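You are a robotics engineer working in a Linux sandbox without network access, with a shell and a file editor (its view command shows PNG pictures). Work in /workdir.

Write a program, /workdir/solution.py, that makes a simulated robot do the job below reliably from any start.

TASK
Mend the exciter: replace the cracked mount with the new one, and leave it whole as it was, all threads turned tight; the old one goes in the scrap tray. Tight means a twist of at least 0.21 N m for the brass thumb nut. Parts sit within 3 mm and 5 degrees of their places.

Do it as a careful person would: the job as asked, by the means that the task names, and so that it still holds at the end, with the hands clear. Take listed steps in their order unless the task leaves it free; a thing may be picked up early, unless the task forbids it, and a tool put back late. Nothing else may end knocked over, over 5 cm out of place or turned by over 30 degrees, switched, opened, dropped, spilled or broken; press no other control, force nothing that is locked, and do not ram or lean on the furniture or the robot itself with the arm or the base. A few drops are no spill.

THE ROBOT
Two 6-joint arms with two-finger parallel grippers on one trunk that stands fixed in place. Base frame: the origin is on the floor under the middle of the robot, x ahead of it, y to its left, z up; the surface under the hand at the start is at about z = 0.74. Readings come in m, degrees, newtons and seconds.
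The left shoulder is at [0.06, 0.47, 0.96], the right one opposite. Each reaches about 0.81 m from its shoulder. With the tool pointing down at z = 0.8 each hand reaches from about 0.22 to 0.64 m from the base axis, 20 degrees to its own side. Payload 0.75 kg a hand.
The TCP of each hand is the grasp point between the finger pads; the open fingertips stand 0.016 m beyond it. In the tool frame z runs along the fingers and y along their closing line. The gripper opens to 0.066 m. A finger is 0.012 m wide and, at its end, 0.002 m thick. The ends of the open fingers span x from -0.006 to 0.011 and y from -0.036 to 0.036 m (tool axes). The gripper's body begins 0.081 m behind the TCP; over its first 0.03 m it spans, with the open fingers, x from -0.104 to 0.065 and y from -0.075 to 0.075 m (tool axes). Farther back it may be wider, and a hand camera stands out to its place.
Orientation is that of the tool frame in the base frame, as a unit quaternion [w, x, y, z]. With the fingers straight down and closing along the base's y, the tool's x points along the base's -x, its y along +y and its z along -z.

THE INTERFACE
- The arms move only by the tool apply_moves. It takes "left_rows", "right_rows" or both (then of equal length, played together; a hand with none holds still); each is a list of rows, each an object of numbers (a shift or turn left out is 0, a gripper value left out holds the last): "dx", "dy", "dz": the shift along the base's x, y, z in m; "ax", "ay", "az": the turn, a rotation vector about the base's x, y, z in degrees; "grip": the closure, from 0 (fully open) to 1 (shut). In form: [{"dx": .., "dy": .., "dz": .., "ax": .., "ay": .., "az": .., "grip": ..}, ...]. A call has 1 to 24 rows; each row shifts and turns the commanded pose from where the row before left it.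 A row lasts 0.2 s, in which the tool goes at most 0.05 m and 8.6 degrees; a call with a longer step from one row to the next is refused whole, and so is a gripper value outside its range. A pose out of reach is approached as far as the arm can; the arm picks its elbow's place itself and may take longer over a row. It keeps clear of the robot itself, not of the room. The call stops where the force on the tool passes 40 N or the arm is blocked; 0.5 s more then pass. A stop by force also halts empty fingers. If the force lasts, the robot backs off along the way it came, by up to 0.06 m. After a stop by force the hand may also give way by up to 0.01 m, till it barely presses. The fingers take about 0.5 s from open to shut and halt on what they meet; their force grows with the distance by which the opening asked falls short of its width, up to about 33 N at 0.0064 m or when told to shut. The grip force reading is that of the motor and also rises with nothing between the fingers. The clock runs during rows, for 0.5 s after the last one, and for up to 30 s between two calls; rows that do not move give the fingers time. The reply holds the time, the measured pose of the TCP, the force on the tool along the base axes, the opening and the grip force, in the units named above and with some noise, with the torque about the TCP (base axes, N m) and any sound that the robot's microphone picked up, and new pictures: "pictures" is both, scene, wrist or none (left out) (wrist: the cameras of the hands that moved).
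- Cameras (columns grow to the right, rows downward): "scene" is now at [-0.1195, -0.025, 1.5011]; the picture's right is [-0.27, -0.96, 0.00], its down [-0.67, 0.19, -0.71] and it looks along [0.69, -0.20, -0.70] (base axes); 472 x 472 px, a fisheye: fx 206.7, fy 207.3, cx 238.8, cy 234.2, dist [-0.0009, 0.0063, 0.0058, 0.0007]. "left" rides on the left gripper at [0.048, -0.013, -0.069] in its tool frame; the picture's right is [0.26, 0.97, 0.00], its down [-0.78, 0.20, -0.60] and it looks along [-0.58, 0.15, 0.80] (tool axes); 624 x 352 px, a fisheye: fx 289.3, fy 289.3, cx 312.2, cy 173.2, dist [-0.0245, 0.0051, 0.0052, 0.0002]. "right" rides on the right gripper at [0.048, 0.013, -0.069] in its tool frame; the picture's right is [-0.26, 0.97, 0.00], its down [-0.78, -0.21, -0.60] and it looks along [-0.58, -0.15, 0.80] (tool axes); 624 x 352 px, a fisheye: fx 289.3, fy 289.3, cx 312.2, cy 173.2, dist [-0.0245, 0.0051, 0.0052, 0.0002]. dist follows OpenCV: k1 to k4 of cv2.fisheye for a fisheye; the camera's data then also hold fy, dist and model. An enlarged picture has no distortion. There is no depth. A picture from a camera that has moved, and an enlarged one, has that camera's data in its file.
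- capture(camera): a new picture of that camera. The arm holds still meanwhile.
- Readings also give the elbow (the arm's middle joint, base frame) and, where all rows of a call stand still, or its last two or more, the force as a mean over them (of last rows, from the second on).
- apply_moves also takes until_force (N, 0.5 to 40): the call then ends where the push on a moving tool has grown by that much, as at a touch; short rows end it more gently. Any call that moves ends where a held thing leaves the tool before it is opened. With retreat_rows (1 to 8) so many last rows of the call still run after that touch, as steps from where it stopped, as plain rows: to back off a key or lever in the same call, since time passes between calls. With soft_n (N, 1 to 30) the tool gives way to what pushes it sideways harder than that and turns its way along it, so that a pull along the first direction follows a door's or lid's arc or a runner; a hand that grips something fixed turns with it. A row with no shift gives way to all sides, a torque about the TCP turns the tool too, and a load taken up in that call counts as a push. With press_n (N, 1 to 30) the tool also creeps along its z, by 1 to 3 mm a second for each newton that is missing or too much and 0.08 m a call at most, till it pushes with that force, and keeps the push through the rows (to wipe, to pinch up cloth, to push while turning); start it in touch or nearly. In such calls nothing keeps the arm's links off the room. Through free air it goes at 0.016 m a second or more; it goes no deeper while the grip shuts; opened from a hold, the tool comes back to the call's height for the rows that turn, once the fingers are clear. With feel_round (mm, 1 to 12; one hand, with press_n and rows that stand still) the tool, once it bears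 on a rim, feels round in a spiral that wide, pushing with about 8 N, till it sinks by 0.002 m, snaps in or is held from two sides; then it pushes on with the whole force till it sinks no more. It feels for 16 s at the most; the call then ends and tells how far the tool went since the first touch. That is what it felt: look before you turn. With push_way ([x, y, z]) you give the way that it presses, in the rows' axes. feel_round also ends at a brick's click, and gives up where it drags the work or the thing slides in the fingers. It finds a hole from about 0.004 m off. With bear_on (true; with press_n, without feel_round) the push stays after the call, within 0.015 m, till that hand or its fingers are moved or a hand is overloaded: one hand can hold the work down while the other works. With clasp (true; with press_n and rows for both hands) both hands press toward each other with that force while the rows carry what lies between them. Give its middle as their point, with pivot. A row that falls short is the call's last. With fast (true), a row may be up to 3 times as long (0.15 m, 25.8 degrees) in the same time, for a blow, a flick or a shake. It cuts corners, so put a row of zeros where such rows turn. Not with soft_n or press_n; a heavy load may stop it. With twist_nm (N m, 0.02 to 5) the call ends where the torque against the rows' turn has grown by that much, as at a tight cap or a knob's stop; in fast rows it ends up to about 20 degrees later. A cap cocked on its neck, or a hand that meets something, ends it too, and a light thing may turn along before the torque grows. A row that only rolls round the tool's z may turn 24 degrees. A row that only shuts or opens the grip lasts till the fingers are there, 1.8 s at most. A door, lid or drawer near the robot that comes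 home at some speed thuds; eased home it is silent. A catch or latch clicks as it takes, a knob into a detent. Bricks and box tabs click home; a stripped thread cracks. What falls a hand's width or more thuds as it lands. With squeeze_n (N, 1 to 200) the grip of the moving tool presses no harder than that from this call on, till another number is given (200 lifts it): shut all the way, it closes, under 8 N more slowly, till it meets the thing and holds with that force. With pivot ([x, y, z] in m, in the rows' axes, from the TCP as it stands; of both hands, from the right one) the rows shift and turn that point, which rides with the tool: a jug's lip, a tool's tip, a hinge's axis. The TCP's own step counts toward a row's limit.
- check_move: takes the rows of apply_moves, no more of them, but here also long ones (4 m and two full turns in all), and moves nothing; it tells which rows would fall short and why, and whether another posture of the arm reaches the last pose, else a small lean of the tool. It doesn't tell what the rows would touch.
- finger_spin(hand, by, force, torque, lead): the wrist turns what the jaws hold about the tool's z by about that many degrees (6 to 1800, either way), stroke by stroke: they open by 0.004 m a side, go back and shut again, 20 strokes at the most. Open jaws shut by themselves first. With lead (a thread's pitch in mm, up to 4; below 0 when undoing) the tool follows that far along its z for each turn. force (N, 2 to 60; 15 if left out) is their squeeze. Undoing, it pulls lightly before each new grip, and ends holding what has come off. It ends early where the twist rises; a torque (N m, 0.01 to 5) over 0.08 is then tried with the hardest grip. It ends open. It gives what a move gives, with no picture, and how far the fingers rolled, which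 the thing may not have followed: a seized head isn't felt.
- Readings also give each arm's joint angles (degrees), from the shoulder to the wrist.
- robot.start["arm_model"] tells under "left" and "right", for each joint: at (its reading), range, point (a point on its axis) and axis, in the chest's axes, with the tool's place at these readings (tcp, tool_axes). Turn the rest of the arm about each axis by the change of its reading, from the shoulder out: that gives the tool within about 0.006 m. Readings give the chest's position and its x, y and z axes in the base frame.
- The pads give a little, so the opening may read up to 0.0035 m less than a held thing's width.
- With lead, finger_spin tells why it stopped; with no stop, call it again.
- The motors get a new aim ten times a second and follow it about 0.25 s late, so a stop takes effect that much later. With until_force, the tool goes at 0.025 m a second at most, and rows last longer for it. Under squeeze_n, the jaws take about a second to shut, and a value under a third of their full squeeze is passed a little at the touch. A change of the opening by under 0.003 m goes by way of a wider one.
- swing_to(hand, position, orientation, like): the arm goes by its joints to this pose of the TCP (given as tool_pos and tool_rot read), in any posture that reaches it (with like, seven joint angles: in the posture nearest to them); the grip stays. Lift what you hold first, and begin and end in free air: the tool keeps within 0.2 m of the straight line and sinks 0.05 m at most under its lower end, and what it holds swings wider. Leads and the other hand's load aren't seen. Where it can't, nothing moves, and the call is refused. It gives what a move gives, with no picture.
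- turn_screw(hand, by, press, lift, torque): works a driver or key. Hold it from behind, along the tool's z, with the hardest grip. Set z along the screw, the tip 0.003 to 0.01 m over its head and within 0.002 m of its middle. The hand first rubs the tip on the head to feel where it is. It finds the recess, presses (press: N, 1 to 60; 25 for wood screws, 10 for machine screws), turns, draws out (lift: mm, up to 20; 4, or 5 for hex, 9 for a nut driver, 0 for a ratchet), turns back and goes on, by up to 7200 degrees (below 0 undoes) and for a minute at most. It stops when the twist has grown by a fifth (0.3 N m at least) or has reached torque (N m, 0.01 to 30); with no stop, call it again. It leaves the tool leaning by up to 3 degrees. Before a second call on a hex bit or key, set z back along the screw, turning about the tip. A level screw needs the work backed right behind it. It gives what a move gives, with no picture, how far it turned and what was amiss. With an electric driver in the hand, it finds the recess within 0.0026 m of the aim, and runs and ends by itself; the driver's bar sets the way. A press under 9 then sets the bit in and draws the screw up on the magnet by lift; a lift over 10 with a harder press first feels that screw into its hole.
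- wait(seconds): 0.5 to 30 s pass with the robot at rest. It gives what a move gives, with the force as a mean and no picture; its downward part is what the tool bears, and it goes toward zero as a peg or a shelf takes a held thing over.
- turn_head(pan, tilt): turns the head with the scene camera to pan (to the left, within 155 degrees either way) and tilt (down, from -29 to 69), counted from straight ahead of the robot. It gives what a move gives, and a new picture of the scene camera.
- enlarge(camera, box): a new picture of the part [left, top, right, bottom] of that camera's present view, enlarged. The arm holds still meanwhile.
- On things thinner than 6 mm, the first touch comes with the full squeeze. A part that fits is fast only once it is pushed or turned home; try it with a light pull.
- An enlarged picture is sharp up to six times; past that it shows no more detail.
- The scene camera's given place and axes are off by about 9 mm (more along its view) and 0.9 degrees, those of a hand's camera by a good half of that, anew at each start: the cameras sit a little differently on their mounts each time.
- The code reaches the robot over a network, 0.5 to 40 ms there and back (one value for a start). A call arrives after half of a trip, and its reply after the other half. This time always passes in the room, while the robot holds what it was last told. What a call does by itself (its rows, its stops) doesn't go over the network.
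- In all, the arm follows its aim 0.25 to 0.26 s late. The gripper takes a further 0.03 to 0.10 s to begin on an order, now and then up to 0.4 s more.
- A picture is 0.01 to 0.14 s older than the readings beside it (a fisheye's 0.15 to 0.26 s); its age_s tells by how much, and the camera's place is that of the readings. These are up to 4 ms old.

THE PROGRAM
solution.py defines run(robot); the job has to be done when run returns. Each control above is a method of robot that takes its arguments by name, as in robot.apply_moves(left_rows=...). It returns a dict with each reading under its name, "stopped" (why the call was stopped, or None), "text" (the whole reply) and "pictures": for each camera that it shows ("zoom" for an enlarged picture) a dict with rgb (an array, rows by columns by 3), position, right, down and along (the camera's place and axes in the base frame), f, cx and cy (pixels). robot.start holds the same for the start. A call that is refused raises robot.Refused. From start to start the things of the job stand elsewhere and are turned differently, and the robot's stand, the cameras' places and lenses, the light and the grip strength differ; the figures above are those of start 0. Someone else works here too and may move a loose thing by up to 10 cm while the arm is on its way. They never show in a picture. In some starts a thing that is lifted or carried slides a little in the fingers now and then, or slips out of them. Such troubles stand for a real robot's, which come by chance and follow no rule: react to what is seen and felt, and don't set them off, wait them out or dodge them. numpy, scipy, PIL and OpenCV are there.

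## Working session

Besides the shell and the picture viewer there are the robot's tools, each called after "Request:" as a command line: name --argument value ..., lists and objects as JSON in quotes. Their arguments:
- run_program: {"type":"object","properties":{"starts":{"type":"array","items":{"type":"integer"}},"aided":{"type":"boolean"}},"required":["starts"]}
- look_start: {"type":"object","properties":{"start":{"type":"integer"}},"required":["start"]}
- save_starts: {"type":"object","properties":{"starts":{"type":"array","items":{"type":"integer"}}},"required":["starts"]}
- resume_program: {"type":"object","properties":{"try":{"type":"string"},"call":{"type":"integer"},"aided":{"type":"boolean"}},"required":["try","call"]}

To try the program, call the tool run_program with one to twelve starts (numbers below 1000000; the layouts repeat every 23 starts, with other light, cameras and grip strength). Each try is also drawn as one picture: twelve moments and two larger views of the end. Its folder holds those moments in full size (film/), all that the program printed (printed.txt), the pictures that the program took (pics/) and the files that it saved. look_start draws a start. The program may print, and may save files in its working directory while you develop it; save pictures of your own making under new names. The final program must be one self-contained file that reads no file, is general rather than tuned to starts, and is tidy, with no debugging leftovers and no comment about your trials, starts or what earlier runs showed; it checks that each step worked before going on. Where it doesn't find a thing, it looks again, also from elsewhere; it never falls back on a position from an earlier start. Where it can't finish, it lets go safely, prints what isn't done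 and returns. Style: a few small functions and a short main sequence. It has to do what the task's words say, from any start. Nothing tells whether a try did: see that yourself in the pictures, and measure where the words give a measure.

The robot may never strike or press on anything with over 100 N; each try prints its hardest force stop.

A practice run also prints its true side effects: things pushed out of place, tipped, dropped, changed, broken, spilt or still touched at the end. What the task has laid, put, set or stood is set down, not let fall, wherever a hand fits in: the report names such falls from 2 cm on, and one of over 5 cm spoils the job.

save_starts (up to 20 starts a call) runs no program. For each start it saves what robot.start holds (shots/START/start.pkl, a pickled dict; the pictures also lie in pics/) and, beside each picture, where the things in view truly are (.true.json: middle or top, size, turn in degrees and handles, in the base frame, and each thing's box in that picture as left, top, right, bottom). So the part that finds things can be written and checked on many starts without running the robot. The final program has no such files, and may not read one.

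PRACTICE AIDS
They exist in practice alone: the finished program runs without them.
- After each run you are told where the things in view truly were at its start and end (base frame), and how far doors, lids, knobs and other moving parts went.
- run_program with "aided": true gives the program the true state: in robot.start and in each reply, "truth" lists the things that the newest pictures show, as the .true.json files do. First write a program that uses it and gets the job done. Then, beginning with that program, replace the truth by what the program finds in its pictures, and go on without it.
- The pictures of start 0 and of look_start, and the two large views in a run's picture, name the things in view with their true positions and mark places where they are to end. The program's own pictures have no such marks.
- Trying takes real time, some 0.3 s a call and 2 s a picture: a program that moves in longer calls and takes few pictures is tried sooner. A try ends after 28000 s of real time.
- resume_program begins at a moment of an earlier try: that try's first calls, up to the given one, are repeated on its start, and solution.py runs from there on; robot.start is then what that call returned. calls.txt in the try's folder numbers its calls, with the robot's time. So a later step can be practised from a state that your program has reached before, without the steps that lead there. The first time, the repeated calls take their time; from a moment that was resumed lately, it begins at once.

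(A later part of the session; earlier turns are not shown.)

```bash
cd /workdir/dev; cat p4_hand.py p5_scene.py
```

```text
# ---------------------------------------------------------------- the arms

OPEN = 0.066
TIP = np.array([0.002, 0, 0.016])
DOWN = np.diag([-1.0, 1.0, -1.0])
SAG = np.array([0, -1.7, -0.65, 0, 0, 0])
FRICTION = np.array([0.12, 1.45, 0.5, 0.2, 0.35, 0.4])
LOAD = np.array([0, -0.8, -0.5, 0, 0, 0])
# An arm's errors: those of its six joints, of its base's pose and of its tool's pose.
DOUBT = [1, 0.7, 0.7, 2.5, 2.5, 3.5] + [0.015, 0.015, 0.012, 0.1, 0.1, 1.5] + [0.0008] * 3 + [0.3] * 3
DRIFT = [0] * 6 + [0.0004] * 3 + [0] * 6 + [0.05] * 3
JOINTS, NO_SHOULDER, LIGHT = [0, 1, 2, 3, 4, 5], [0, 2, 3, 4, 5], [0, 3, 4, 5]


class Hand:
    """One arm. Its poses are in the bed's frame, corrected by what its camera has seen."""

    def __init__(self, robot, side, base):
        self.robot, self.side, self.base = robot, side, base
        model, chest = robot.start["arm_model"][side], np.array(robot.start["chest position"])
        self.used = np.any(model["axis"], axis=1)
        self.home, self.pivots = np.array(model["at"])[self.used], np.array(model["point"])[self.used] + chest
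        self.axes = np.array(model["axis"])[self.used]
        self.axes /= norm(self.axes, axis=1, keepdims=True)
        self.tool = pose(model["tcp"] + chest, Rotation.from_matrix(np.transpose(model["tool_axes"])).as_matrix())
        self.error, self.doubt = np.zeros(18), np.diag(np.square(DOUBT))
        self.sag, self.friction, self.load = SAG.copy(), FRICTION.copy(), None
        self.read(robot.start)
        self.order, self.synced, self.camera, self.width = self.reading, False, None, OPEN

    def chain(self, joints):
        """The tool's pose at these joint angles, and its step for a degree of each joint."""
        link, axes, pivots = np.eye(4), [], []
        for axis, pivot, matrix in zip(self.axes, self.pivots, turn(self.axes * (joints - self.home)[:, None])):
            axes.append(link[:3, :3] @ axis)
            pivots.append(carry(link, pivot))
            link = link @ pose(pivot - matrix @ pivot, matrix)
        tool = link @ self.tool
        return tool, np.vstack([np.radians(np.cross(axes, tool[:3, 3] - np.array(pivots))).T, np.transpose(axes)])

    def solve(self, goal, joints, free=JOINTS):
        """The joint angles that come nearest to a pose; the light joints alone cannot mind its height."""
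        weights, joints = np.array([1000, 1000, 1000 * (free != LIGHT), 0.3, 0.3, 1.5]), joints.copy()
        for _ in range(40):
            tool, jacobian = self.chain(joints)
            miss = offset(goal, tool) * weights
            step = np.linalg.lstsq(jacobian[:, free] * weights[:, None], miss, rcond=None)[0]
            joints[free] += step / max(1, np.abs(step).max() / 10)
            if np.abs(step).max() < 1e-3:
                return joints
        raise Trouble(f"a pose is out of the {self.side} arm's reach")

    def frame(self, error=None):
        """Where the tool is."""
        error = self.error if error is None else error
        return nudged(self.base, error[6:12]) @ self.chain(self.joints + error[:6])[0] @ nudged(np.eye(4), error[12:])

    def joints_for(self, goal, near, free=JOINTS):
        goal = inv(nudged(self.base, self.error[6:12])) @ goal @ inv(nudged(np.eye(4), self.error[12:]))
        return self.solve(goal, near + self.error[:6], free) - self.error[:6]

    def read(self, reply):
        w, x, y, z = reply[f"{self.side}_tool_rot"]
        self.reading = pose(reply[f"{self.side}_tool_pos"], Rotation.from_quat([x, y, z, w]).as_matrix())
        self.joints = np.array(reply[f"{self.side}_joint angles"])[self.used]
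        with suppress(Trouble):
            self.joints = self.solve(self.reading, self.joints)
        self.gap, self.reply = reply[f"{self.side}_finger_gap"], reply

    def lead(self, joints, ways=0):
        """The command that brings the joints to these angles from these sides, against weight and friction."""
        lag = self.sag + self.friction * ways
        lag[1] *= abs(self.chain(joints)[1][2, 1]) / np.radians(0.6)
        return self.chain(joints + lag + (0 if self.load is None else self.load))[0]

    def learn(self, before, aim, ways):
        """Correct the sag and the friction of the joints that have moved by how far they fell short."""
        short = (aim - self.joints).clip(-1, 1) * (ways * (self.joints - before) > 0.3)
        if self.load is None:
            self.sag += 0.25 * short
            self.friction = (self.friction + 0.1 * short * ways).clip(0.5 * FRICTION, 2 * FRICTION)
        else:
            self.load += 0.4 * short

    def sync(self):
        """Give the arm a command that is exactly known, as it is not at the start or after a stop."""
        self.order = self.lead(self.joints)
        like = np.zeros(len(self.used))
        like[self.used] = self.joints
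        orientation = np.roll(Rotation.from_matrix(self.order[:3, :3]).as_quat(), 1)
        self.read(self.robot.swing_to(hand=self.side, position=self.order[:3, 3].tolist(),
                                      orientation=orientation.tolist(), like=like.tolist()))
        self.synced = not self.reply["stopped"]

    def play(self, orders, **options):
        """Command the arm through a list of poses and gaps. False if the call was stopped."""
        rows = []
        for order in orders:
            if np.ndim(order) == 0:
                rows.append({"grip": float(np.clip(1 - order / OPEN, 0, 1))})
                continue
            step = offset(order, self.order).round(7)
            rolls = norm(step[:3]) < 1e-6 and norm(np.cross(step[3:], order[:3, 2])) < 1e-3
            count = int(max(norm(step[:3]) / 0.045, norm(step[3:]) / (23 if rolls else 8.2))) + 1
            rows += [dict(zip(("dx", "dy", "dz", "ax", "ay", "az"), (step / count).tolist()))] * count
            self.order = order
        for row in range(0, len(rows), 24):
            self.read(self.robot.apply_moves(**{f"{self.side}_rows": rows[row:row + 24]}, **options))
            if self.reply["stopped"]:
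                note("STOPPED", self.reply["stopped"])  # DBG
                self.order, self.synced = self.reading, False
                return False
        return True

    def move(self, goal, pace=0.025, touching=False):
        """Go straight to a pose, ending slowly.

        The shoulder moves in jerks and cannot raise a load, so the other joints stand in for it then.
        """
        start, before = self.frame(), self.joints
        step, joints, orders = offset(goal, start), before, []
        length, left = max(norm(step[:3]), norm(step[3:]) / 280), [0]
        while left[-1] <= length:
            left.append(left[-1] + min(pace, 0.001 + 0.6 * left[-1]))
        spared = length < 0.05 and abs(self.joints_for(goal, before)[1] - before[1]) < 1.3
        for share in 1 - np.array(left[-2::-1]) / left[-1]:
            joints, last = self.joints_for(nudged(start, step * share), joints), joints
            if spared or self.load is not None and joints[1] < last[1]:
                with suppress(Trouble):
                    joints = self.joints_for(nudged(start, step * share), last, NO_SHOULDER)
            ways = np.sign((joints - last).round(2))
            orders.append(self.lead(joints, ways))
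        if not self.play(orders + orders[-1:]):
            raise Trouble(f"the {self.side} hand was {self.reply['stopped']}")
        if not touching:
            self.learn(before, joints, ways)
        note('   mv', self.side[0], 'S' if spared else '-', 'short', joints - self.joints, 'ways', ways[1:3], 'dq', (self.joints - before)[1:3], 'q3 %.0f' % joints[2], 'sag', self.sag[[1, 2, 4]], 'fr', self.friction[[1, 2, 4]], 'miss', offset(goal, self.frame()) * MM, '' if self.load is None else self.load)  # DBG

    def lift(self, height):
        """Raise the tool, drawing it in toward the shoulder where the arm would be stretched too far."""
        goal = raised(self.frame(), height)
        inward = 1.2 * max(self.stretch(goal) - 0.59, 0)
        self.move(pose(turn([0, 0, self.bearing(goal[:3, 3])]) @ [-inward, 0, 0]) @ goal)

    def settle(self, goal, across, height, tries=6):
        """Bring the tool within these distances of a pose by small steps, with the shoulder at rest."""
        extra = np.zeros(6)
        for k in range(tries):
            miss = offset(goal, self.frame())
            if norm(miss[:2]) < across and abs(miss[2]) < height:
                break
            aim = self.joints_for(goal, self.joints, LIGHT if abs(miss[2]) < height else NO_SHOULDER)
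            ways = np.sign((aim - self.joints).round(1))
            self.play([self.lead(aim + extra, ways)] * 2)
            extra += 0.5 * (aim - self.joints).clip(-0.6, 0.6) * np.abs(ways)
        miss = offset(goal, self.frame())
        note('   settle', k, miss * MM)  # DBG
        return norm(miss[:2]) < 2 * across and abs(miss[2]) < 2 * height

    def feel(self, goal, twisting):
        """Bear lightly on what lies under a pose and feel round it with the light joints, till the hand sinks."""
        extra = np.zeros(6)
        for k in range(9):
            size = max(k - 2, 0) / 3000
            step = size * np.array([np.cos(2.4 * k), np.sin(2.4 * k), 0, 0, 0, 600 * twisting * np.sin(1.3 * k)])
            above = self.frame()[2, 3] > goal[2, 3] + 0.002
            aim = self.joints_for(nudged(goal, step), self.joints, NO_SHOULDER if above else LIGHT)
            aim[2] += np.degrees(0.001 if above else 0.005) / abs(np.degrees(self.chain(aim)[1][2, 2]))
            self.play([self.lead(aim + extra, np.sign((aim - self.joints).round(1)))] * 2)
            note('   feel', k, offset(self.frame(), goal) * MM, step[:2] * 1e3, np.array(self.reply[self.side + '_contact_force']))  # DBG
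            if self.frame()[2, 3] < goal[2, 3] - 0.0035:
                return
            extra[LIGHT] = (0.7 * extra + 0.5 * (aim - self.joints)).clip(-0.8, 0.8)[LIGHT]

    def relax(self):
        """Take all push off the joints, so that the arm rests where it is."""
        self.play([self.lead(self.joints)])

    def rolled(self, degrees):
        """The arm's command, turned about the hand's own axis."""
        return self.order @ pose(axes=turn([0, 0, degrees]))

    def grip(self, gap, **options):
        self.play([gap, self.order], **options)
        return self.gap

    def grips(self):
        """Whether the fingers have stopped at the width of what they were shut on."""
        return -0.008 < self.gap - self.width < 0.003

    def fingers(self, tool):
        return [(FINGERS[side], tool @ pose((0, side * self.gap / 2, 0))) for side in (1, -1)]

    def calibrate(self):
        """Find the camera's place on the hand from the open fingers in its picture."""
        view = View(self.robot.capture(camera=self.side)["pictures"][self.side])
        view.pose = inv(self.reading) @ view.pose
        tool, _, share = view.fit(self.fingers(np.eye(4)), np.eye(4), [0.006, 0.004, 0.007, 0.3, 0.3, 0.3])
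        note('cal', self.side, share)  # DBG
        if share < 0.5:
            raise Trouble(f"the {self.side} hand's camera does not show its fingers")
        self.camera = inv(tool) @ view.pose

    def picture(self):
        self.read(self.robot.apply_moves(**{f"{self.side}_rows": [{}]}, pictures="wrist"))
        view = View(self.reply["pictures"][self.side])
        view.pose, view.screens = self.frame() @ self.camera, self.fingers(self.frame())
        return view

    def register(self, view, things, screens):
        """Learn from the known things in a new picture where the hand is."""
        tool, sizes = self.frame(), np.sqrt(np.diag(self.doubt)) / 100
        effect = np.transpose([offset(self.frame(self.error + e), tool) for e in np.diag(sizes)]) / sizes
        self.doubt += np.diag(np.square(DRIFT))
        prior = effect @ self.doubt @ effect.T
        room = np.linalg.cholesky(prior + np.diag(np.square([0.0015] * 3 + [0.4] * 3)))
        anchor = pose(tool[:3, 3])
        found, blur, share = view.fit([(solids, inv(anchor) @ frame) for solids, frame in things], anchor, room,
                                      [*view.screens, *screens])
        seen = offset(anchor @ inv(found) @ tool, tool)
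        if share > 0.45:
            gain = self.doubt @ effect.T @ inv(prior + blur)
            self.error, self.doubt = self.error + gain @ seen, self.doubt - gain @ effect @ self.doubt
        view.pose, view.screens, view.share = self.frame() @ self.camera, self.fingers(self.frame()), share
        note("look", self.side, seen * MM, share)  # DBG
        return view

    def shoulder(self):
        return carry(self.base, self.pivots[1])

    def bearing(self, point):
        return heading_of(point - self.shoulder())

    def distance(self, point):
        return norm((point - self.shoulder())[..., :2], axis=-1)

    def stretch(self, tool):
        """How far the wrist is from the shoulder."""
        return norm(carry(tool, [0, 0, -0.2]) - self.shoulder())

    def slopes(self, tool):
        """By how many degrees the upper arm rises, the wrist bends, and the forearm rolls to bend it that way."""
        arm = carry(tool, [0, 0, -0.2]) - self.shoulder()
        line, fold = np.degrees([np.arctan2(arm[2], norm(arm[:2])), np.arccos(min(norm(arm) / 0.606, 1))])
        ahead, aside, up = tool[:3, 2] @ turn([0, 0, heading_of(arm)]) @ turn([0, fold - line, 0])
        return line + fold, np.degrees(np.arccos(ahead)), abs(heading_of([-up, aside]))


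class Trouble(Exception):
    """A step has not worked."""


def tool_at(point, heading, lean):
    """The tool's pose with the middle of the fingertips at a point, leaning back from a heading."""
    axes = turn([0, 0, heading]) @ turn([0, -lean, 0]) @ DOWN
    return pose(np.subtract(point, axes @ TIP), axes)


def hand_points(gap):
    """Points on the fingers, the camera and the gripper's body, in the tool's frame."""
    fingers = [(x, side * (gap * 500 + y), 16 - d) for d in (*range(0, 40, 4), 45, 60) for side in (1, -1)
               for x in (-3 - 0.35 * d, 2, 8 + 0.2 * d) for y in (0.1 * d, 2 + 0.41 * d)]
    camera = [(x, y, -55) for x in (30, 50, 70) for y in (-35, -12, 12, 35)]
    body = [(x, y, -81) for x in range(-100, 71, 17) for y in range(-75, 76, 15)]
    body += [(x, y, z) for x in (-100, 65) for y in range(-60, 61, 20) for z in range(-100, -181, -20)]
    return np.array(fingers + camera + body) / 1000


# ---------------------------------------------------------------- what lies where

BOARD_TOP = 0.752
FLAT = np.array([0.003, 0.003, 0.0003, 0.05, 0.05, 1])
HELD = np.array([0.002, 0.002, 0.002, 3, 3, 1])
UPRIGHT = np.array([0.0004, 0.0004, 0.002, 0.3, 0.3, 0.1])
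LOOSE = np.array([0.004, 0.004, 0.004, 6, 6, 3])
CLEAR = 0.11


def grid(centre, reach, step):
    xs, ys = (np.arange(-r, r + 1e-6, step) for r in reach)
    return np.array([(centre[0] + x, centre[1] + y, 0) for x in xs for y in ys])


def attitudes(part):
    """The ways in which a thing may have come to rest on the level z = 0."""
< truncated lines 288-315 >
...g]) @ turn([0, tilt, 0])), point)


def blueness(view, points):
    pixels = view.project(carry(inv(view.pose), points))
    return -np.median(view.sample(view.lab, pixels[None])[..., 2])


def side_blueness(view, mount):
    facing = heading_of(view.pose[:3, 3] - mount.frame()[:3, 3])
    side = [turn([0, 0, facing + a]) @ [0.018, 0, z] for a in range(-50, 51, 10) for z in (0.004, 0.008, 0.012)]
    return blueness(view, mount.frame()[:3, 3] + np.array(side))


def levelled(frame, height):
    return pose([*frame[:2, 3], height], turn([0, 0, heading_of(frame[:3, 0])]))


class Scene:
    """The two hands and the things on the bench, in the frame that the exciter's bed had at the start."""

    def __init__(self, robot):
        self.robot, self.head, self.wide = robot, pose((0, 0, -BOARD_TOP)), None
        self.hands = [Hand(robot, side, self.head) for side in STUDS]
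        self.board, self.bed = Part("board", pose()), Part("bed", pose())
        self.platform = Part("platform", pose((0, 0, SEATS["platform"])), self.bed)
        self.mounts, self.bushes, self.nuts = (
            [Part(f"{side} {kind}", pose((0, y, SEATS[kind])), self.bed) for side, y in STUDS.items()]
            for kind in ("mount", "bush", "nut"))
        self.studs, self.tray, self.spare = Part("studs", pose(), self.bed), Part("tray", None), Part("new mount", None)
        self.parts = [self.board, self.bed, self.studs, self.platform, *self.mounts, *self.bushes, *self.nuts]
        self.missing, self.cracked = {}, None

    def lose(self, part, view=None):
        """Note that a part has to be sought, first in this picture. Gives the trouble to raise."""
        self.missing[part] = view
        return Trouble(f"the {part.name} is not where it was")

    def on_bed(self, point):
        return carry(self.bed.frame(), point)

    def studs_for(self, part):
        return [0] if part is self.platform else STUDS.values() if part.kind in ROUND else []

    def stud_under(self, part):
        """Where across the bed a part sits on the studs, or None."""
        *across, height = carry(inv(self.bed.frame()), part.frame()[:3, 3])
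        seats = [y for y in self.studs_for(part) if norm(np.subtract(across, [0, y])) < 0.012]
        return seats[0] if seats and height < STUD_TOP - 0.002 else None

    def others(self, *parts):
        return [p for p in self.parts if p not in parts and p.on not in parts]

    def group(self, part, *unsure):
        """The shapes of a part and of what it carries, with their places on it."""
        riders = [(SHAPES[p.kind], p.place) for p in self.parts if p.on is part and p not in unsure]
        return [(SHAPES[part.kind], pose()), *riders]

    def held(self, hand):
        return next((part for part in self.parts if part.on is hand), None)

    def hands_for(self, part):
        return [part.on] if isinstance(part.on, Hand) else self.hands

    def nearest(self, point):
        """The hand to use at a point: a busy one, or else the nearer one."""
        return min(self.hands, key=lambda hand: (not self.held(hand), hand.distance(point)))

    def ground(self, points, part):
        """The points, set down on whatever lies under them."""
        points = points * [1, 1, 0]
        heights, under = np.full(len(points), -0.012), self.others(part, self.studs)
        for level in (0, 0.004, *SEATS.values()):
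            heights[np.min([p.distance(points + [0, 0, level - 0.001]) for p in under], 0) < 0] = level
        return points + heights[:, None] * [0, 0, 1]

    def travel(self, hand, goal):
        """Go to a pose over the top of everything."""
        part = self.held(hand)
        floor = CLEAR + (TIP[2] if part is None else hand.frame()[2, 3] - part.frame()[2, 3])
        if hand.frame()[2, 3] < floor - 0.01:
            hand.lift(floor - hand.frame()[2, 3])
        hand.sync()
        if goal[2, 3] < floor - 0.005:
            hand.move(raised(goal, floor - goal[2, 3]))
        hand.move(goal)

    def clear(self, busy=None):
        """Move the empty hands, but for a busy one, out of the way and out of the head's view."""
        for hand in self.hands:
            side = np.sign(STUDS[hand.side])
            rest = hand.base @ tool_at([0.3, 0.4 * side, 1.0], -10 * side, 0)
            if hand is not busy and not self.held(hand) and norm(offset(rest, hand.frame())[:3]) > 0.03:
                hand.lift(max(0.03, 0.15 - hand.frame()[2, 3]))
                hand.move(rest, pace=0.04)

    def look(self, hand, *unsure, pushed=False):
        """A picture from a hand, placed by the things whose places are known. The bed may have been pushed."""
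        view, unsure = hand.picture(), [p for p in self.parts if p in unsure or isinstance(p.on, Hand)]
        if pushed:
            self.locate(view, self.bed, FLAT, *unsure)
        return hand.register(view, [p.thing() for p in self.others(*unsure)], [p.thing() for p in unsure])

    def look_down(self, hand, point, *unsure):
        """A picture of a point from high above it, or from as near as the hand reaches."""
        bearing = hand.bearing(point)
        reach = np.clip(hand.distance(point) - 0.08, 0.3, 0.54)
        self.travel(hand, tool_at(hand.shoulder() * [1, 1, 0] + turn([0, 0, bearing]) @ [reach, 0, 0.16], bearing, 10))
        return self.look(hand, *unsure)

    def use(self, hand):
        """Make room for a hand, which gets its bearings when it is first used."""
        self.clear(hand)
        if hand.camera is None:
            hand.calibrate()
            for x, y in ((0, 0), (0, 0.08), (0, -0.08), (-0.06, 0), (0.06, 0)):
                if self.look_down(hand, self.on_bed([x, y, 0])).share > 0.5:
                    return hand
            raise Trouble(f"the {hand.side} hand's camera does not show the exciter")
        return hand

    def locate(self, view, part, spread=None, *unsure):
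        """Bring a part's place up to date from a picture, unless it is hidden. False if it is not there."""
        if spread is None:
            spread = HELD if isinstance(part.on, Hand) else FLAT if tilt_of(part.frame()) < 5 else LOOSE
        screens = [*view.screens, *[p.thing() for p in [*self.others(part), *unsure]]]
        seen, whole = (len(view.contour([part.thing()], hiding)[0]) for hiding in (screens, []))
        if part.on is None and seen < (70 if part is self.bed else 0.35 * whole):
            note('  hidden', part.name, seen, whole)  # DBG
            return True
        for width in (1, 2.5):
            frame, _, share = view.fit(self.group(part, *unsure), part.frame(), spread * width, screens)
            note('  locate', part.name, offset(frame, part.frame()) * MM, '->', frame[:3, 3] * 1e3, share)  # DBG
            if share > (0.35 if part.faint else 0.45 if part is self.bed or isinstance(part.on, Hand) else 0.57):
                part.set(frame, part.on)
                part.faint &= share < 0.65
                return True
        return False

    def watch(self, hand, *parts):
        """Look with a hand's camera and make sure that these parts are about where they were."""
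        view = self.look(hand, *[part for part in parts if part is not self.bed])
        for part in parts:
            if not self.locate(view, part):
                shot(self, view, 'lost')  # DBG
                raise self.lose(part, view)
        shot(self, view, parts[-1].kind)  # DBG
        return view

    def zoom(self, centre, reach):
        """An enlarged picture of a patch of the bench from the head."""
        corners = [(centre[0] + x, centre[1] + y, z) for x in (-reach[0], reach[0]) for y in (-reach[1], reach[1])
                   for z in (0, 0.05)]
        pixels = self.wide.project(carry(inv(self.head @ self.wide.pose), corners))
        pixels = pixels.clip(0, np.array(self.wide.rgb.shape[1::-1]) - 1).astype(int)
        picture = self.robot.enlarge(camera="scene", box=[*pixels.min(0).tolist(), *pixels.max(0).tolist()])
        view = View(picture["pictures"]["zoom"])
        view.pose = self.head @ view.pose
        return view

    def survey(self, centre, reach, *unsure):
        """An enlarged picture, placed by the things whose places are known."""
        view = self.zoom(centre, reach)
        frame, _, share = view.fit([p.thing() for p in self.others(*unsure)], pose(), [0.002] * 3 + [0.2] * 3)
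        if share > 0.5:
            view.pose = inv(frame) @ view.pose
        return view

    def find_exciter(self):
        """Find the exciter on its board, and count all places from its bed."""
        self.clear()
        for pan in (0, 25, -25):
            self.wide = View(self.robot.turn_head(pan=pan, tilt=50)["pictures"]["scene"])
            centre = turn([0, 0, pan]) @ [0.52, 0, 0]
            view = self.zoom(centre, (0.2, 0.48))
            field, places = view.unexplained([], 2), grid(centre, (0.2, 0.4), 0.007)
            frames = [pose(centre, turn([0, 0, heading])) for heading in range(-90, 90, 10)]
            frame = max((view.scan(field, self.group(self.bed), f, places) for f in frames), key=first)[1]
            frame, _, share = view.fit([p.thing() for p in self.parts], frame, [0.008, 0.008, 0.01, 1, 1, 4])
            note('exciter', frame[:3, 3] * 1e3, share)  # DBG
            if share > 0.6:
                eye = view.pose[:3, 3]
                level = pose(eye, turn(np.degrees(np.cross(frame[:3, 2], [0, 0, 1])))) @ pose(-eye) @ frame
                for hand in self.hands:
                    hand.base = inv(level) @ self.head
                self.head = inv(frame) @ self.head
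                return
        self.wide = None
        raise Trouble("the exciter is not to be seen")

    def seek(self, view, part, centre, reach):
        """The match for a part that explains most edges in a patch of a picture: its share of edges and its frame."""
        known = [p.thing() for p in self.others(part)] + view.screens
        field = view.unexplained(known, view.focal[0] * 0.002 / norm(view.pose[:3, 3] - centre))
        stacked = [(0, y, z) for y in self.studs_for(part) for z in np.arange(SEATS["mount"], STUD_TOP + 0.002, 0.003)]
        places = np.vstack([self.ground(grid(centre, reach, 0.003), part), *map(self.on_bed, stacked)])
        places, matches = places[(np.abs(places - centre)[:, :2] < np.add(reach, 0.002)).all(1)], []
        guesses = [view.scan(field, self.group(part), pose(centre) @ frame, places) for frame in attitudes(part)]
        for score, guess in sorted(guesses, key=first)[-5:]:
            frame, _, share = view.fit(self.group(part), guess, LOOSE, known)
            if not 8 < tilt_of(frame) < 172:
                low = part.corners(frame).mean(0) * [1, 1, 0]
                level = self.ground(low[None], part)[0]
                flat = levelled(frame, frame[2, 3]) @ pose(axes=turn([180 * (tilt_of(frame) > 90), 0, 0]))
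                if abs(part.corners(flat)[:, 2].min() - level[2]) < 0.005:
                    flat = landed(part, flat, np.r_[flat[:2, 3], level[2]])
                frame, _, share = view.fit(self.group(part), flat, FLAT, known)
            note('  seek', part.name, score, share, frame[:3, 3] * 1e3, tilt_of(frame))  # DBG
            edges = len(view.contour([(solids, frame @ place) for solids, place in self.group(part)], known)[0])
            matches.append(((share - 0.45) * edges, min(share, 3 * score), frame))
        return max(matches, key=first)[1:]

    def way_up(self, view, part, frame):
        """A bush is the same at both ends. The new mount has its grey face on top."""
        if part.kind not in ("bush", "mount"):
            return frame
        ends = [frame, frame @ pose((0, 0, ROUND[part.kind]), turn([180, 0, 0]))]
        sight = view.pose[:3, 3] - frame[:3, 3]
        far, near = sorted(ends, key=lambda end: end[:3, 2] @ sight)
        if part is self.spare and near[:3, 2] @ sight > 0.25 * norm(sight):
            ring = [turn([0, 0, angle]) @ [0.011, 0, ROUND["mount"]] for angle in range(0, 360, 15)]
            note('  face', blueness(view, carry(near, ring)))  # DBG
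            return far if blueness(view, carry(near, ring)) > 14 else near
        return min(ends, key=tilt_of)

    def views(self, part):
        """Pictures in which to seek a part: round its last place and all over the board, from the head and a hand."""
        patches = [np.array([0, y, 0]) for y in (0.24, -0.24, 0)]
        if part.place is not None:
            patches.insert(0, part.frame()[:3, 3] * [1, 1, 0])
        if self.missing.get(part):
            yield self.missing[part], patches[0], (0.04, 0.04)
        self.clear()
        for centre in patches:
            yield self.survey(centre, (0.19, 0.17), part), centre, (0.17, 0.15)
        around = grid(patches[0], (0.05, 0.06), 0.1)
        for centre in [patches[0], *around, *grid((0.03, 0), (0.06, 0.24), 0.12)]:
            yield self.look_down(self.use(self.nearest(centre)), centre, part), centre, (0.08, 0.1)

    def find(self, part):
        """Seek a part until it shows. One that turns up where it was lost only shows faintly there."""
        for view, centre, reach in self.views(part):
            share, frame = self.seek(view, part, centre, reach)
            if share > 0.67:
                part.faint = part.place is not None and norm(offset(frame, part.frame())[:2]) < 0.008
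                frame = self.way_up(view, part, frame)
                part.set(frame, None)
                if self.stud_under(part) is not None:
                    part.place, part.on = pose((0, self.stud_under(part), frame[2, 3])), self.bed
                self.parts += [part] * (part not in self.parts)
                self.missing.pop(part, None)
                shot(self, view, 'found')  # DBG
                return
            shot(self, view, 'sought')  # DBG
        raise Trouble(f"the {part.name} is not to be seen")

    def check(self, part):
        """See from the head whether a large thing has been moved."""
        centre = part.frame()[:3, 3] * [1, 1, 0]
        self.clear()
        share, frame = self.seek(self.survey(centre, (0.17, 0.24), part), part, centre, (0.11, 0.11))
        note('check', part.name, share, offset(frame, part.frame()) * MM)  # DBG
        if share > 0.6:
            part.set(frame, None)

    def find_cracked(self):
        """Find the one of the two mounts whose rubber is not the sound blue, with the head or else with a hand."""
        middle = self.on_bed([0, 0, 0])
        self.clear()
        for hand in (None, self.nearest(middle)):
            view = self.look_down(self.use(hand), middle) if hand else self.survey(middle, (0.08, 0.14))
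            blues = [side_blueness(view, mount) for mount in self.mounts]
            note('blue', np.array(blues)); shot(self, view, 'mounts')  # DBG
            if np.ptp(blues) > 15:
                self.cracked = self.mounts[np.argmin(blues)]
                return
        raise Trouble("the cracked mount cannot be told from the sound one")
```

```bash
cd /workdir/dev; cat p6_plan.py
```

```text
# ---------------------------------------------------------------- where to put things and how to hold them

GRIP_HEIGHT = {"nut": 0.005, "bush": 0.005, "mount": 0.013, "platform": 0.024}
WIDTH = {"nut": 0.03, "bush": 0.03, "mount": 0.04, "platform": 0.042}
ROOM = 0.014
LEANS, BANK = np.linspace(-38, 44, 13), 13
# The tilts at which a part may be let go, and what they cost.
ASLANT = [4, 8, 25, 45, 55, 105, 115], [0, 3, 3, 10, 38, 42, 80]
Hold = namedtuple("Hold", "cost heading lean")
Plan = namedtuple("Plan", "cost hand width take put rest", defaults=[None] * 5)


def grip_point(part, frame):
    """Where the fingertips go: on a part that has fallen over, just under its widest place."""
    if not fallen(part, frame):
        return carry(frame, [0, 0, GRIP_HEIGHT[part.kind]])
    widest = carry(frame, [0, 0, 0.0095 if part.kind == "nut" else ROUND[part.kind] / 2])
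    return np.r_[widest[:2], max(widest[2] - 0.004, part.corners(frame)[:, 2].min() + 0.0055)]


def hold_at(hand, part, point, heading, lean):
    """The tool's pose on a part. On the platform it banks round the motor toward the robot, to save reach."""
    bank = turn([0, 0, heading]) @ [BANK * np.sign(STUDS[hand.side]) * (part.kind == "platform"), 0, 0]
    middle = point + [0, 0, 0.01]
    return pose(middle, turn(bank)) @ pose(-middle) @ tool_at(point, heading, lean)


def excess(value, limit, scale):
    return (np.maximum(value - limit, 0) / scale) ** 2


def crowding(things, points):
    """What it costs that the hand comes near to things, or low beside the board, where others may stand."""
    gaps = np.array([thing.distance(points).min() for thing in things])
    beside = (np.abs(points[:, 1]) > 0.36) & (points[:, 2] < 0.06)
    return np.sum(excess(0.012, gaps, 0.004) + excess(0.0015, gaps, 0.00025)) + 8 * beside.any()


def stance(scene, hand, part, width, point, lean, headings):
    """The best hold at a point with a lean, from these headings or from any: in easy reach and clear of things."""
    points, bearing, options = hand_points(width + ROOM), hand.bearing(point), []
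    reach, span = 0.535 if part.kind == "platform" else 0.56, 90 if fallen(part, part.frame()) else 60
    near = [thing for thing in scene.others(part) if thing.distance(point[None])[0] < 0.25]
    for heading in headings or bearing + np.arange(-span, span + 1, 15):
        tool, swing = hold_at(hand, part, point, heading, lean), abs((heading - bearing + 180) % 360 - 180)
        _, bend, roll = hand.slopes(tool)
        stretch = hand.stretch(raised(tool, max(0.03, CLEAR - point[2])))
        cost = abs(lean - 18) / 10 + (swing / 45) ** 2 + excess(swing, 110, 3) + excess(25, bend, 4)
        cost += excess(roll, 80, 4) + excess(stretch, reach, 0.007) + excess(stretch, 0.592, 0.0005)
        cost += excess(carry(tool, [0, 0, -0.2])[0], 0.15, 0.02) + excess(hand.distance(point), 0.655, 0.005)
        options.append(Hold(cost + (crowding(near, carry(tool, points)) if cost < 500 else 0), heading, lean))
    return min(options)


def holds(hand, part, start, end):
    """The ways to hold a part: its width in the fingers, the choices of headings to take it, and those to put it.

    A part on its side can be held across its rim or from face to face.
    """
    width, axis = WIDTH[part.kind], heading_of(start[:2, 2])
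    if part.kind == "platform":
        take, put = (heading_of(frame[:3, 0]) - 90 * np.sign(STUDS[hand.side]) for frame in (start, end))
        return [(width, [[take]], [put])]
    if not 8 < tilt_of(start) < 172:
        return [(width, [None], None)]
    faces = [(ROUND[part.kind], [[axis - 90, axis + 90]], None)]
    return [(width, [[axis], [axis + 180]], None)] + faces * int(75 < tilt_of(start) < 105)


def plan(scene, part, start, end):
    """The best way for one hand to carry a part from one frame to another.

    The hand rights a tilted part by changing its lean. Where it cannot lean so far, the part needs another go.
    """
    plans, tilted = [Plan(1e9)], part.kind in ROUND and tilt_of(start) > 8
    leans = LEANS if tilted else range(10, 36, 5)
    points = grip_point(part, start), grip_point(part, raised(end, 0.007 * fallen(part, start)))
    for hand in [hand for hand in scene.hands_for(part) if hand.distance(np.array(points)).max() < 0.72]:
        for width, choices, headings in holds(hand, part, start, end):
            takes = [stance(scene, hand, part, width, points[0], lean, each) for each in choices for lean in leans]
            puts = [stance(scene, hand, part, width, points[1], lean, headings) for lean in leans]
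            for take, put in product(takes, puts) if tilted else zip(takes, puts):
                tools = [hold_at(hand, part, point, *hold[1:]) for point, hold in zip(points, (take, put))]
                rest = tools[1] @ inv(tools[0]) @ start if tilted else end
                cost = take.cost + put.cost + np.interp(tilt_of(rest), *ASLANT)
                if part.kind == "platform":
                    rise = hand.slopes(tools[1])[0] - hand.slopes(tools[0])[0]
                    cost += excess(rise, -1, 0.8) if end[2, 3] > SEATS["platform"] else excess(rise, 0, 1.6)
                plans.append(Plan(cost, hand, width, take, put, rest))
    return min(plans, key=first)


def free_places(scene, part, taken):
    """Grids of places with their cost: on the board, away from its front edge, and for a mount on the bare bed."""
    places, long = grid((0.03, 0), (0.11, 0.3), 0.01), part.kind == "platform"
    outline = [(x, y, 0) for x in (-0.026, 0.026) for y in np.linspace(-0.1, 0.1, 6)] if long else [(0, 0, 0)]
    room, obstacles = 0.08 if fallen(part, part.frame()) else 0.035, scene.others(part, scene.board) + taken
    for heading in range(-75, 76, 15) if long else [0]:
        cost = 10 * norm(places - part.frame()[:3, 3], axis=1) + abs(heading) / 45 + excess(-0.03, places[:, 0], 0.015)
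        for corner in outline:
            points = places + turn([0, 0, heading]) @ corner
            gaps = np.min([p.distance(points + [0, 0, 0.008]) for p in obstacles], 0) - (0 if long else 0.025)
            barred = (gaps < 0.008) | (scene.board.distance(points) > 0.012) | (scene.tray.distance(points) < 0.008)
            cost += excess(room, gaps, 0.02 if long else 0.015) + 100 * barred
        yield heading, places, cost
    if part.kind == "mount" and tilt_of(part.frame()) < 8 and scene.stud_under(scene.platform) is None:
        places = scene.on_bed(grid((-0.01, 0), (0.01, 0.02), 0.01) + [0, 0, SEATS["mount"]])
        yield 0, places, np.ones(len(places))


def reach_costs(scene, part, heading, places):
    """What places cost in reach: for either hand, for both, and close to either.

    The platform has to go along the arc that the hand sweeps with its shoulder at rest.
    """
    if part.kind == "platform":
        wrists = [(hand, [-0.045, 0.075 * np.sign(STUDS[hand.side]), 0]) for hand in scene.hands_for(part)]
        return [((hand.distance(places + turn([0, 0, heading]) @ wrist) + 0.035
                  - hand.distance(scene.on_bed(wrist))) / 0.008) ** 2 for hand, wrist in wrists]
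    distances = np.array([hand.distance(places) for hand in scene.hands_for(part)])
    if part.on in scene.hands or fallen(part, part.frame()):
        return [cost for limit in (0.42, 0.47, 0.52, 0.56) for cost in excess(distances, limit, 0.012)]
    return [*excess(distances, 0.58, 0.02), excess(distances, 0.62, 0.02).sum(0), *excess(distances, 0.46, 0.02)]


def journey(scene, part, place, onward):
    """The cost of carrying a part to a place, of standing it up there if it is left lying, and of carrying it on."""
    way = plan(scene, part, part.frame(), place)
    left = settled(part, way.rest, place[:3, 3]) if way.hand else place
    again = plan(scene, part, left, place).cost if fallen(part, left) else 0
    return way.cost + again + plan(scene, part, place, onward).cost


def parking(scene, part, onward, taken=()):
    """A free place on the board from where a part can later be carried on to a frame."""
    options = []
    for heading, places, cost in free_places(scene, part, list(taken)):
        for total in cost + np.array(reach_costs(scene, part, heading, places)):
            if total.min() < 100:
                place = pose(places[total.argmin()], turn([0, 0, heading]))
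                options.append((cost[total.argmin()] + journey(scene, part, place, onward), place))
    cost, place = min(options, key=first, default=(1e9, None))
    if cost > 1000:
        raise Trouble(f"there is no place within reach for the {part.name}")
    note('SPOT', part.name, cost, place[:2, 3] * 1e3, heading_of(place[:2, 0]))  # DBG
    return Part(part.name, place)
```

```bash
cd /workdir/dev; cat p7_work.py
```

```text
# ---------------------------------------------------------------- carrying

FIRM, GENTLE = 200, 9


def reach_for(scene, hand, part, width, goal):
    """Lower the open fingers round a part, to the pose that goal() gives once it has been seen from close by."""
    hand.width = width
    hand.grip(width + ROOM, squeeze_n=FIRM)
    above = 0.038 if part.kind == "platform" else 0.032 if fallen(part, part.frame()) else 0.018
    scene.travel(hand, raised(goal(), above) @ pose((0, 0, -0.03)))
    scene.watch(hand, part.on or part)
    hand.move(raised(goal(), above))
    scene.watch(hand, part.on or part)
    hand.settle(goal(), 0.002, 1)
    hand.move(goal(), pace=0.008)
    hand.settle(goal(), 0.0012, 0.002)
    st(hand, 'at')  # DBG


def squeeze_for(scene, part):
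    """A small part binds on its stud unless the fingers let it find its own way."""
    return GENTLE if part.kind in ROUND and scene.stud_under(part) is not None else FIRM


def take(scene, part, end):
    """Pick a part up so that it can be put at a frame. Gives the plan for that."""
    way = plan(scene, part, part.frame(), end)
    note('PLAN', part.name, end[:3, 3] * 1e3, way.cost, way.hand and (way.hand.side, round(way.width * 1e3), *np.round([*way.take[1:], *way.put[1:], tilt_of(way.rest)]).astype(int).tolist()))  # DBG
    if way.cost > 500:
        raise Trouble(f"the {part.name} is out of reach")
    hand = scene.use(way.hand)
    reach_for(scene, hand, part, way.width,
              lambda: hold_at(hand, part, grip_point(part, part.frame()), way.take.heading, way.take.lean))
    hand.play([0, hand.order, hand.order], squeeze_n=squeeze_for(scene, part))
    st(hand, 'shut')  # DBG
    if not hand.grips():
        raise scene.lose(part)
    part.set(part.frame(), hand)
    part.gripped, part.aslant = part.place, way.put.lean if tilt_of(way.rest) > 6 else None
    hand.load = LOAD.copy() if part.kind == "platform" else None
    hand.move(raised(hand.frame(), CLEAR - part.frame()[2, 3]), pace=0.012)
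    hand.play([hand.order], squeeze_n=FIRM)
    st(hand, 'lifted')  # DBG
    scene.watch(hand, part)
    if part.frame()[2, 3] < STUD_TOP + 0.004:
        raise Trouble(f"the {part.name} does not come up")
    return way


def holding(part, frame, heading):
    """The tool's pose that holds a part at a frame: a round one upright, unless it is to be left aslant."""
    tool = inv(part.place)
    if part.kind == "platform":
        return frame @ tool
    attitude = pose(axes=turn([0, 0, heading + 90 - heading_of(tool[:3, 1])]))
    if part.aslant is not None:
        attitude = tool_at(np.zeros(3), heading, part.aslant) @ part.place
    return landed(part, attitude, frame[:3, 3]) @ tool


def let_go(hand, part):
    hand.load = None
    hand.relax()
    hand.grip(hand.width + ROOM, squeeze_n=FIRM)
    hand.move(raised(hand.frame(), 0.045 if part.kind == "platform" else 0.035), pace=0.01)


def put(scene, part, place, heading):
    """Set the part in the hand down at a place on the board or in the tray."""
    hand = part.on

    def goal(above):
        return raised(holding(part, place.frame(), heading), above)

    scene.travel(hand, goal(0.06 if place.on else 0.02))
    if place.on:
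        scene.watch(hand, place.on, part)
        hand.move(goal(0.02))
    scene.watch(hand, part)
    hand.move(goal(-0.004), pace=0.006, touching=True)
    st(hand, 'down'); note('  part', offset(part.frame(), place.frame())[:3] * 1e3, tilt_of(part.frame()))  # DBG
    if part.corners(part.frame())[:, 2].min() > place.frame()[2, 3] + 0.008:
        raise Trouble(f"the {part.name} does not come down")
    tips, spot = 12 < tilt_of(part.frame()) < 80, np.r_[foot(part, part.frame())[:2], place.frame()[2, 3]]
    part.set(settled(part, part.frame(), spot), None)
    let_go(hand, part)
    view = scene.look(hand, part)
    shot(scene, view, 'put')  # DBG
    if tips or not scene.locate(view, part):
        scene.lose(part, view)
        scene.find(part)


def shift(scene, part, place):
    put(scene, part, place, take(scene, part, place.frame()).put.heading)


def stand_up(scene, part, onward):
    """Put a part on its foot, if it is not; from its head that takes two goes."""
    for _ in range(6):
        if tilt_of(part.frame()) < 8:
            return
        shift(scene, part, parking(scene, part, onward))
    raise Trouble(f"the {part.name} does not stand up")


def bring(scene, part, end):
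    """Where no hand can carry a part to a frame in one go, take it halfway first."""
    for _ in range(2):
        stand_up(scene, part, end)
        if plan(scene, part, part.frame(), end).cost < 25:
            return
        shift(scene, part, parking(scene, part, end))


def over_stud(scene, y, height=STUD_TOP):
    return scene.bed.frame() @ pose((0, y, height))


def take_off(scene, part, y):
    """Lay a part of the exciter aside on the board, leaving room there for the platform."""
    if part.kind == "nut" and part.on is scene.bed:
        unscrew(scene, part)
    kept = [parking(scene, scene.platform, over_stud(scene, 0))] if part is not scene.platform else []
    shift(scene, part, parking(scene, part, over_stud(scene, y), kept))
    stand_up(scene, part, over_stud(scene, y))


def in_tray(scene, part):
    middle = part.corners(inv(scene.tray.frame()) @ part.frame()).mean(0)
    return (np.abs(middle) < [0.04, 0.05, 0.03]).all()


def scrap(scene):
    part, place = scene.cracked, Part("place", pose((0, 0, 0.004)), scene.tray)
    if tilt_of(part.frame()) < 8 or not in_tray(scene, part):
        bring(scene, part, place.frame())
        shift(scene, part, place)
    if not in_tray(scene, part):
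        raise Trouble(f"the {part.name} is not in the tray")
    part.set(part.frame(), scene.tray)


def off_stud(scene, part, y, height):
    """How far a part is from a height on the stud at y."""
    where(scene, part.on, part, y)  # DBG
    return (inv(over_stud(scene, y, height)) @ part.frame())[:3, 3]


def slip_on(scene, part, y, heading):
    """Get the part in the hand over the tip of the stud; the platform's ends go on one after the other.

    The platform hides the studs, so look from aside first. The hand sinks toward its shoulder, so aim a little beyond.
    """
    hand, long = part.on, part.kind == "platform"
    aim = turn([0, 0, hand.bearing(scene.on_bed([0, y, 0]))]) @ [0.0012, 0, 0]

    def goal(above):
        return pose(aim) @ holding(part, over_stud(scene, y, STUD_TOP + above), heading)

    aside = 0.5 * offset(hand.frame(), goal(0.022)) * long * [1, 1, 0, 1, 1, 1]
    for _ in range(8):
        scene.travel(hand, nudged(goal(0.022), aside))
        scene.watch(hand, scene.bed, part)
        if aside.any():
            hand.move(goal(0.022))
        hand.move(goal(0.006))
        scene.watch(hand, scene.bed, part)
        hand.settle(goal(0.004), 0.0008, 0.003)
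        off_stud(scene, part, y, STUD_TOP)  # DBG
        for depth in (0, 0.005) if long else (0,):
            hand.feel(goal(-depth), long)
        scene.watch(hand, scene.bed, part)
        miss = off_stud(scene, part, y, STUD_TOP)
        highest = miss[2] + long * abs(part.frame()[2, 1] * STUDS["left"])
        if highest < -0.0025 and norm(miss[:2]) < 0.0045:
            return
        aim = (aim - 0.6 * miss * [1, 1, 0]).clip(-0.002, 0.002)
    raise Trouble(f"the {part.name} does not go on")


def slide_down(scene, part, y, heading, height):
    """Lower the part in the hand along the stud to a height. Where it catches, feel for the way on."""
    hand = part.on
    hand.play([hand.order], squeeze_n=squeeze_for(scene, part))
    for _ in range(3):
        hand.move(holding(part, over_stud(scene, y, height - 0.004), heading), pace=0.006, touching=True)
        scene.watch(hand, scene.bed, part)
        left = off_stud(scene, part, y, height)[2]
        if left < 0.004:
            return
        hand.feel(holding(part, over_stud(scene, y, height + left), heading), part.kind == "platform")
    raise Trouble(f"the {part.name} does not go down")


def put_on(scene, part, y):
    """Put a part on the stud at y, or the platform on both."""
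    seat = SEATS[part.kind] + THREAD * (part.kind == "nut")
    bring(scene, part, over_stud(scene, y))
    way = take(scene, part, over_stud(scene, y))
    slip_on(scene, part, y, way.put.heading)
    for height in (UNDER_THREAD, seat) if part is scene.platform else (seat,):
        slide_down(scene, part, y, way.put.heading, height)
    part.place, part.on = pose((0, y, seat)), scene.bed
    let_go(way.hand, part)
    if abs(gauge(scene, way.hand, part) - seat) > 0.003:
        raise scene.lose(part)
    if part.kind != "nut":
        part.place = pose((0, y, seat))


def put_on_spare(scene):
    put_on(scene, scene.spare, list(STUDS.values())[scene.mounts.index(scene.cracked)])


def gauge(scene, hand, part):
    """Measure how high a part sits on its stud."""
    view, y = scene.look(hand, part, pushed=True), scene.stud_under(part)
    scene.locate(view, scene.bed, FLAT, part)
    if not scene.locate(view, part, UPRIGHT) or part.place[2, 3] < SEATS[part.kind] - 0.004:
        shot(scene, view, 'lost')  # DBG
        raise scene.lose(part, view)
    part.place = pose((0, y, part.place[2, 3]))
    note('  GAUGE', part.name, (part.place[2, 3] - SEATS[part.kind]) * 1e3); shot(scene, view, 'gauge')  # DBG
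    return part.place[2, 3]


# ---------------------------------------------------------------- the thumb nuts

THREAD = 0.007
SEATING, TIGHT, AMPLE = 0.12, 0.26, 0.33


def nut_pose(scene, hand, nut, swing=0):
    """The hand on a nut, leaning no more than its reach asks."""
    point = over_stud(scene, scene.stud_under(nut), (SEATS["nut"] + nut.place[2, 3]) / 2 + 0.007)[:3, 3]
    low, bearing = point * [1, 1, 0] + [0, 0, 0.07], hand.bearing(point)
    lean = next((lean for lean in range(35) if hand.stretch(tool_at(low, bearing, lean)) < 0.56 + lean / 1500), 35)
    return tool_at(point, bearing + swing, lean) @ pose((0.001, 0, 0))


def reach_nut(scene, nut):
    hand = scene.use(scene.nearest(nut.frame()[:3, 3]))
    reach_for(scene, hand, nut, WIDTH["nut"], lambda: nut_pose(scene, hand, nut))
    return hand


def wind(hand, goal):
    """Open the fingers and roll them round to a pose."""
    if not hand.synced:
        hand.grip(0.04)
        hand.sync()
    hand.play([0.04, hand.rolled(angles(inv(hand.frame()) @ goal)[2])])


def stroke(hand, goal, degrees, squeeze, pace=22, **stop):
    """Grip a nut and turn it, by pace degrees in a row. False if the turn was cut short."""
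    start = goal @ pose(axes=turn([0, 0, -degrees / 2]))
    wind(hand, start)
    hand.settle(start, 0.002, 0.0025)
    turns = np.linspace(0, degrees, int(abs(degrees) / pace) + 2)[1:]
    done = hand.play([0, *map(hand.rolled, turns)], squeeze_n=squeeze, **stop)
    st(hand, '  stroke'); truth(hand)  # DBG
    return done


def spin(scene, hand, nut, way, **options):
    """Run a nut a turn and a half along its thread with a light grip, down or up. False if it has got nowhere."""
    last, goal = nut.place[2, 3], nut_pose(scene, hand, nut)
    span = 100 if tilt_of(goal) > 164 else 72
    free = all(stroke(hand, goal, way * span, 11, **options) for _ in range(round(500 / span)))
    wind(hand, goal)
    return (last - gauge(scene, hand, nut)) * way > 0.0005 and free


def unscrew(scene, nut):
    hand = reach_nut(scene, nut)
    stroke(hand, nut_pose(scene, hand, nut), -50, FIRM, pace=8)
    for _ in range(14):
        near_end = nut.place[2, 3] > SEATS["nut"] + THREAD - 0.001
        if not spin(scene, hand, nut, -1) and near_end:
            return
    raise Trouble(f"the {nut.name} does not come undone")


def nip(scene, hand, nut):
    """Turn a nut on step by step with the hardest grip, the hand swinging round the stud. Gives the greatest twist.

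    The fingers slip over the nut's corners, so the swing is long enough to meet a flat.
    """
    start, twist = nut_pose(scene, hand, nut, 20), 0
    wind(hand, start)
    hand.move(start)
    hand.settle(start, 0.0012, 0.002)
    hand.play([0, hand.order, hand.order], squeeze_n=FIRM)
    st(hand, '  gripped'); truth(hand)  # DBG
    for swing in range(15, -21, -5):
        if twist < AMPLE and hand.grips():
            hand.move(nut_pose(scene, hand, nut, swing), pace=0.008, touching=True)
            twist = max(twist, -hand.reading[:3, 2] @ hand.reply[f"{hand.side}_ft_torque"])
            st(hand, '  nipped %.2f' % (-hand.reading[:3, 2] @ hand.reply[f"{hand.side}_ft_torque"])); truth(hand)  # DBG
    note('NIP', twist)  # DBG
    hand.grip(WIDTH["nut"] + ROOM)
    return twist


def screw_on(scene, nut, y):
    """Put a nut on, run it down, slowly at the end, and nip it up until the twist is ample, or is twice enough."""
    if scene.stud_under(nut) != y:
        put_on(scene, nut, y)
    hand, twist = reach_nut(scene, nut), 0
    for _ in range(20):
        careful = dict(pace=8, twist_nm=SEATING) if nut.place[2, 3] < SEATS["nut"] + 0.003 else {}
        if spin(scene, hand, nut, 1, **careful) or nut.place[2, 3] > SEATS["nut"] + 0.0015:
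            continue
        twist, before = nip(scene, hand, nut), twist
        if twist > AMPLE or min(twist, before) > TIGHT:
            let_go(hand, nut)
            gauge(scene, hand, nut)
            print(f"The {nut.name} is tight: {twist:.2f} N m.")
            return
    raise Trouble(f"the {nut.name} does not get tight")


# ---------------------------------------------------------------- the job

def set_aside(scene, hand, part):
    """Set a part on the board the way it was gripped, as it may have twisted in the fingers, and have it sought."""
    hand.play([hand.order], squeeze_n=squeeze_for(scene, part))
    hand.lift(CLEAR + 0.02 - part.frame()[2, 3])
    if scene.stud_under(part) is not None:
        raise Trouble(f"the {part.name} does not come up")
    hand.play([hand.order], squeeze_n=FIRM)
    hand.sync()
    with suppress(Trouble):
        for other in [other for other in scene.missing if other is not part]:
            scene.find(other)
    part.place = part.gripped
    place = parking(scene, part, over_stud(scene, 0) if part is scene.platform else part.frame()).frame()
    goal = holding(part, place, plan(scene, part, part.frame(), place).put.heading)
    hand.move(raised(goal, CLEAR + 0.02))
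    hand.move(raised(goal, 0.02))
    hand.move(raised(goal, -0.004), pace=0.006, touching=True)
    st(hand, 'aside'); note('  part', offset(part.frame(), place)[:3] * 1e3, tilt_of(part.frame()))  # DBG
    part.set(place, None)
    let_go(hand, part)
    scene.lose(part, scene.look(hand, part))


def nearly_seated(scene, part):
    return scene.stud_under(part) is not None and part.frame()[2, 3] < SEATS[part.kind] + 0.012


def release(scene):
    """Set down what is held, let go of all else and lift the hands."""
    for hand in scene.hands:
        part = scene.held(hand)
        if part and hand.grips() and not nearly_seated(scene, part):
            set_aside(scene, hand, part)
        elif part:
            part.set(part.frame(), None)
            scene.lose(part)
            hand.load = None
        if hand.frame()[2, 3] < CLEAR + 0.04:
            hand.grip(min(max(hand.gap + 0.01, 0.04), OPEN))
            hand.sync()
            hand.lift(CLEAR + 0.05 - hand.frame()[2, 3])


def give_up(scene):
    """Empty the hands, if need be by lowering what they hold on the spot, and take them away."""
    with suppress(Exception):
        release(scene)
    for hand in filter(scene.held, scene.hands):
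        part = scene.held(hand)
        fall = part.frame()[2, 3] - scene.ground(part.frame()[None, :3, 3], part)[0, 2]
        with suppress(Exception):
            hand.sync()
            hand.move(raised(hand.frame(), -fall), pace=0.008, touching=True)
        with suppress(Exception):
            part.set(part.frame(), None)
            let_go(hand, part)
    with suppress(Exception):
        scene.clear()


def recover(scene, failures):
    """Let go and seek what has been lost. A step that keeps failing may mean that the bed or tray has moved."""
    release(scene)
    if failures > 1 and scene.tray in scene.parts:
        scene.check(scene.bed)
        scene.check(scene.tray)
    for part in list(scene.missing):
        scene.find(part)


def attempt(scene, words, step, *things):
    """Do a step; where it fails, recover and try again."""
    for failures in range(10):
        try:
            if failures:
                recover(scene, failures)
            return step(scene, *things)
        except (Trouble, scene.robot.Refused) as error:
            print(f"Could not {words}: {error}.")
            note('TROUBLE', step.__name__, str(error))  # DBG
    raise Trouble(f"trying to {words} fails again and again")


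def steps(scene):
    """The job, step by step: what each one is, its function and what it works on."""
    stacks = list(zip(STUDS.values(), scene.nuts, scene.bushes))
    job = [("find the exciter", Scene.find_exciter)]
    job += [(f"find the {part.name}", Scene.find, part) for part in (scene.tray, scene.spare)]
    job += [(f"take off the {part.name}", take_off, part, y) for y, *stack in stacks[::-1] for part in stack]
    job += [("take off the platform", take_off, scene.platform, 0),
            ("find the cracked mount", Scene.find_cracked),
            ("put the cracked mount in the tray", scrap),
            ("put on the new mount", put_on_spare),
            ("put on the platform", put_on, scene.platform, 0)]
    for y, nut, bush in stacks:
        job += [(f"put on the {bush.name}", put_on, bush, y), (f"screw on the {nut.name}", screw_on, nut, y)]
    return job + [("take the hands away", Scene.clear)]


def run(robot):
    scene = Scene(robot)
    job = steps(scene)
    try:
        while job:
            attempt(scene, *job[0])
            job.pop(0)
        print("The exciter is mended and the cracked mount is in the tray.")
    except Exception as error:
        give_up(scene)
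        print(f"Stopped: {error}. Not done: {'; '.join(map(first, job))}.")
```

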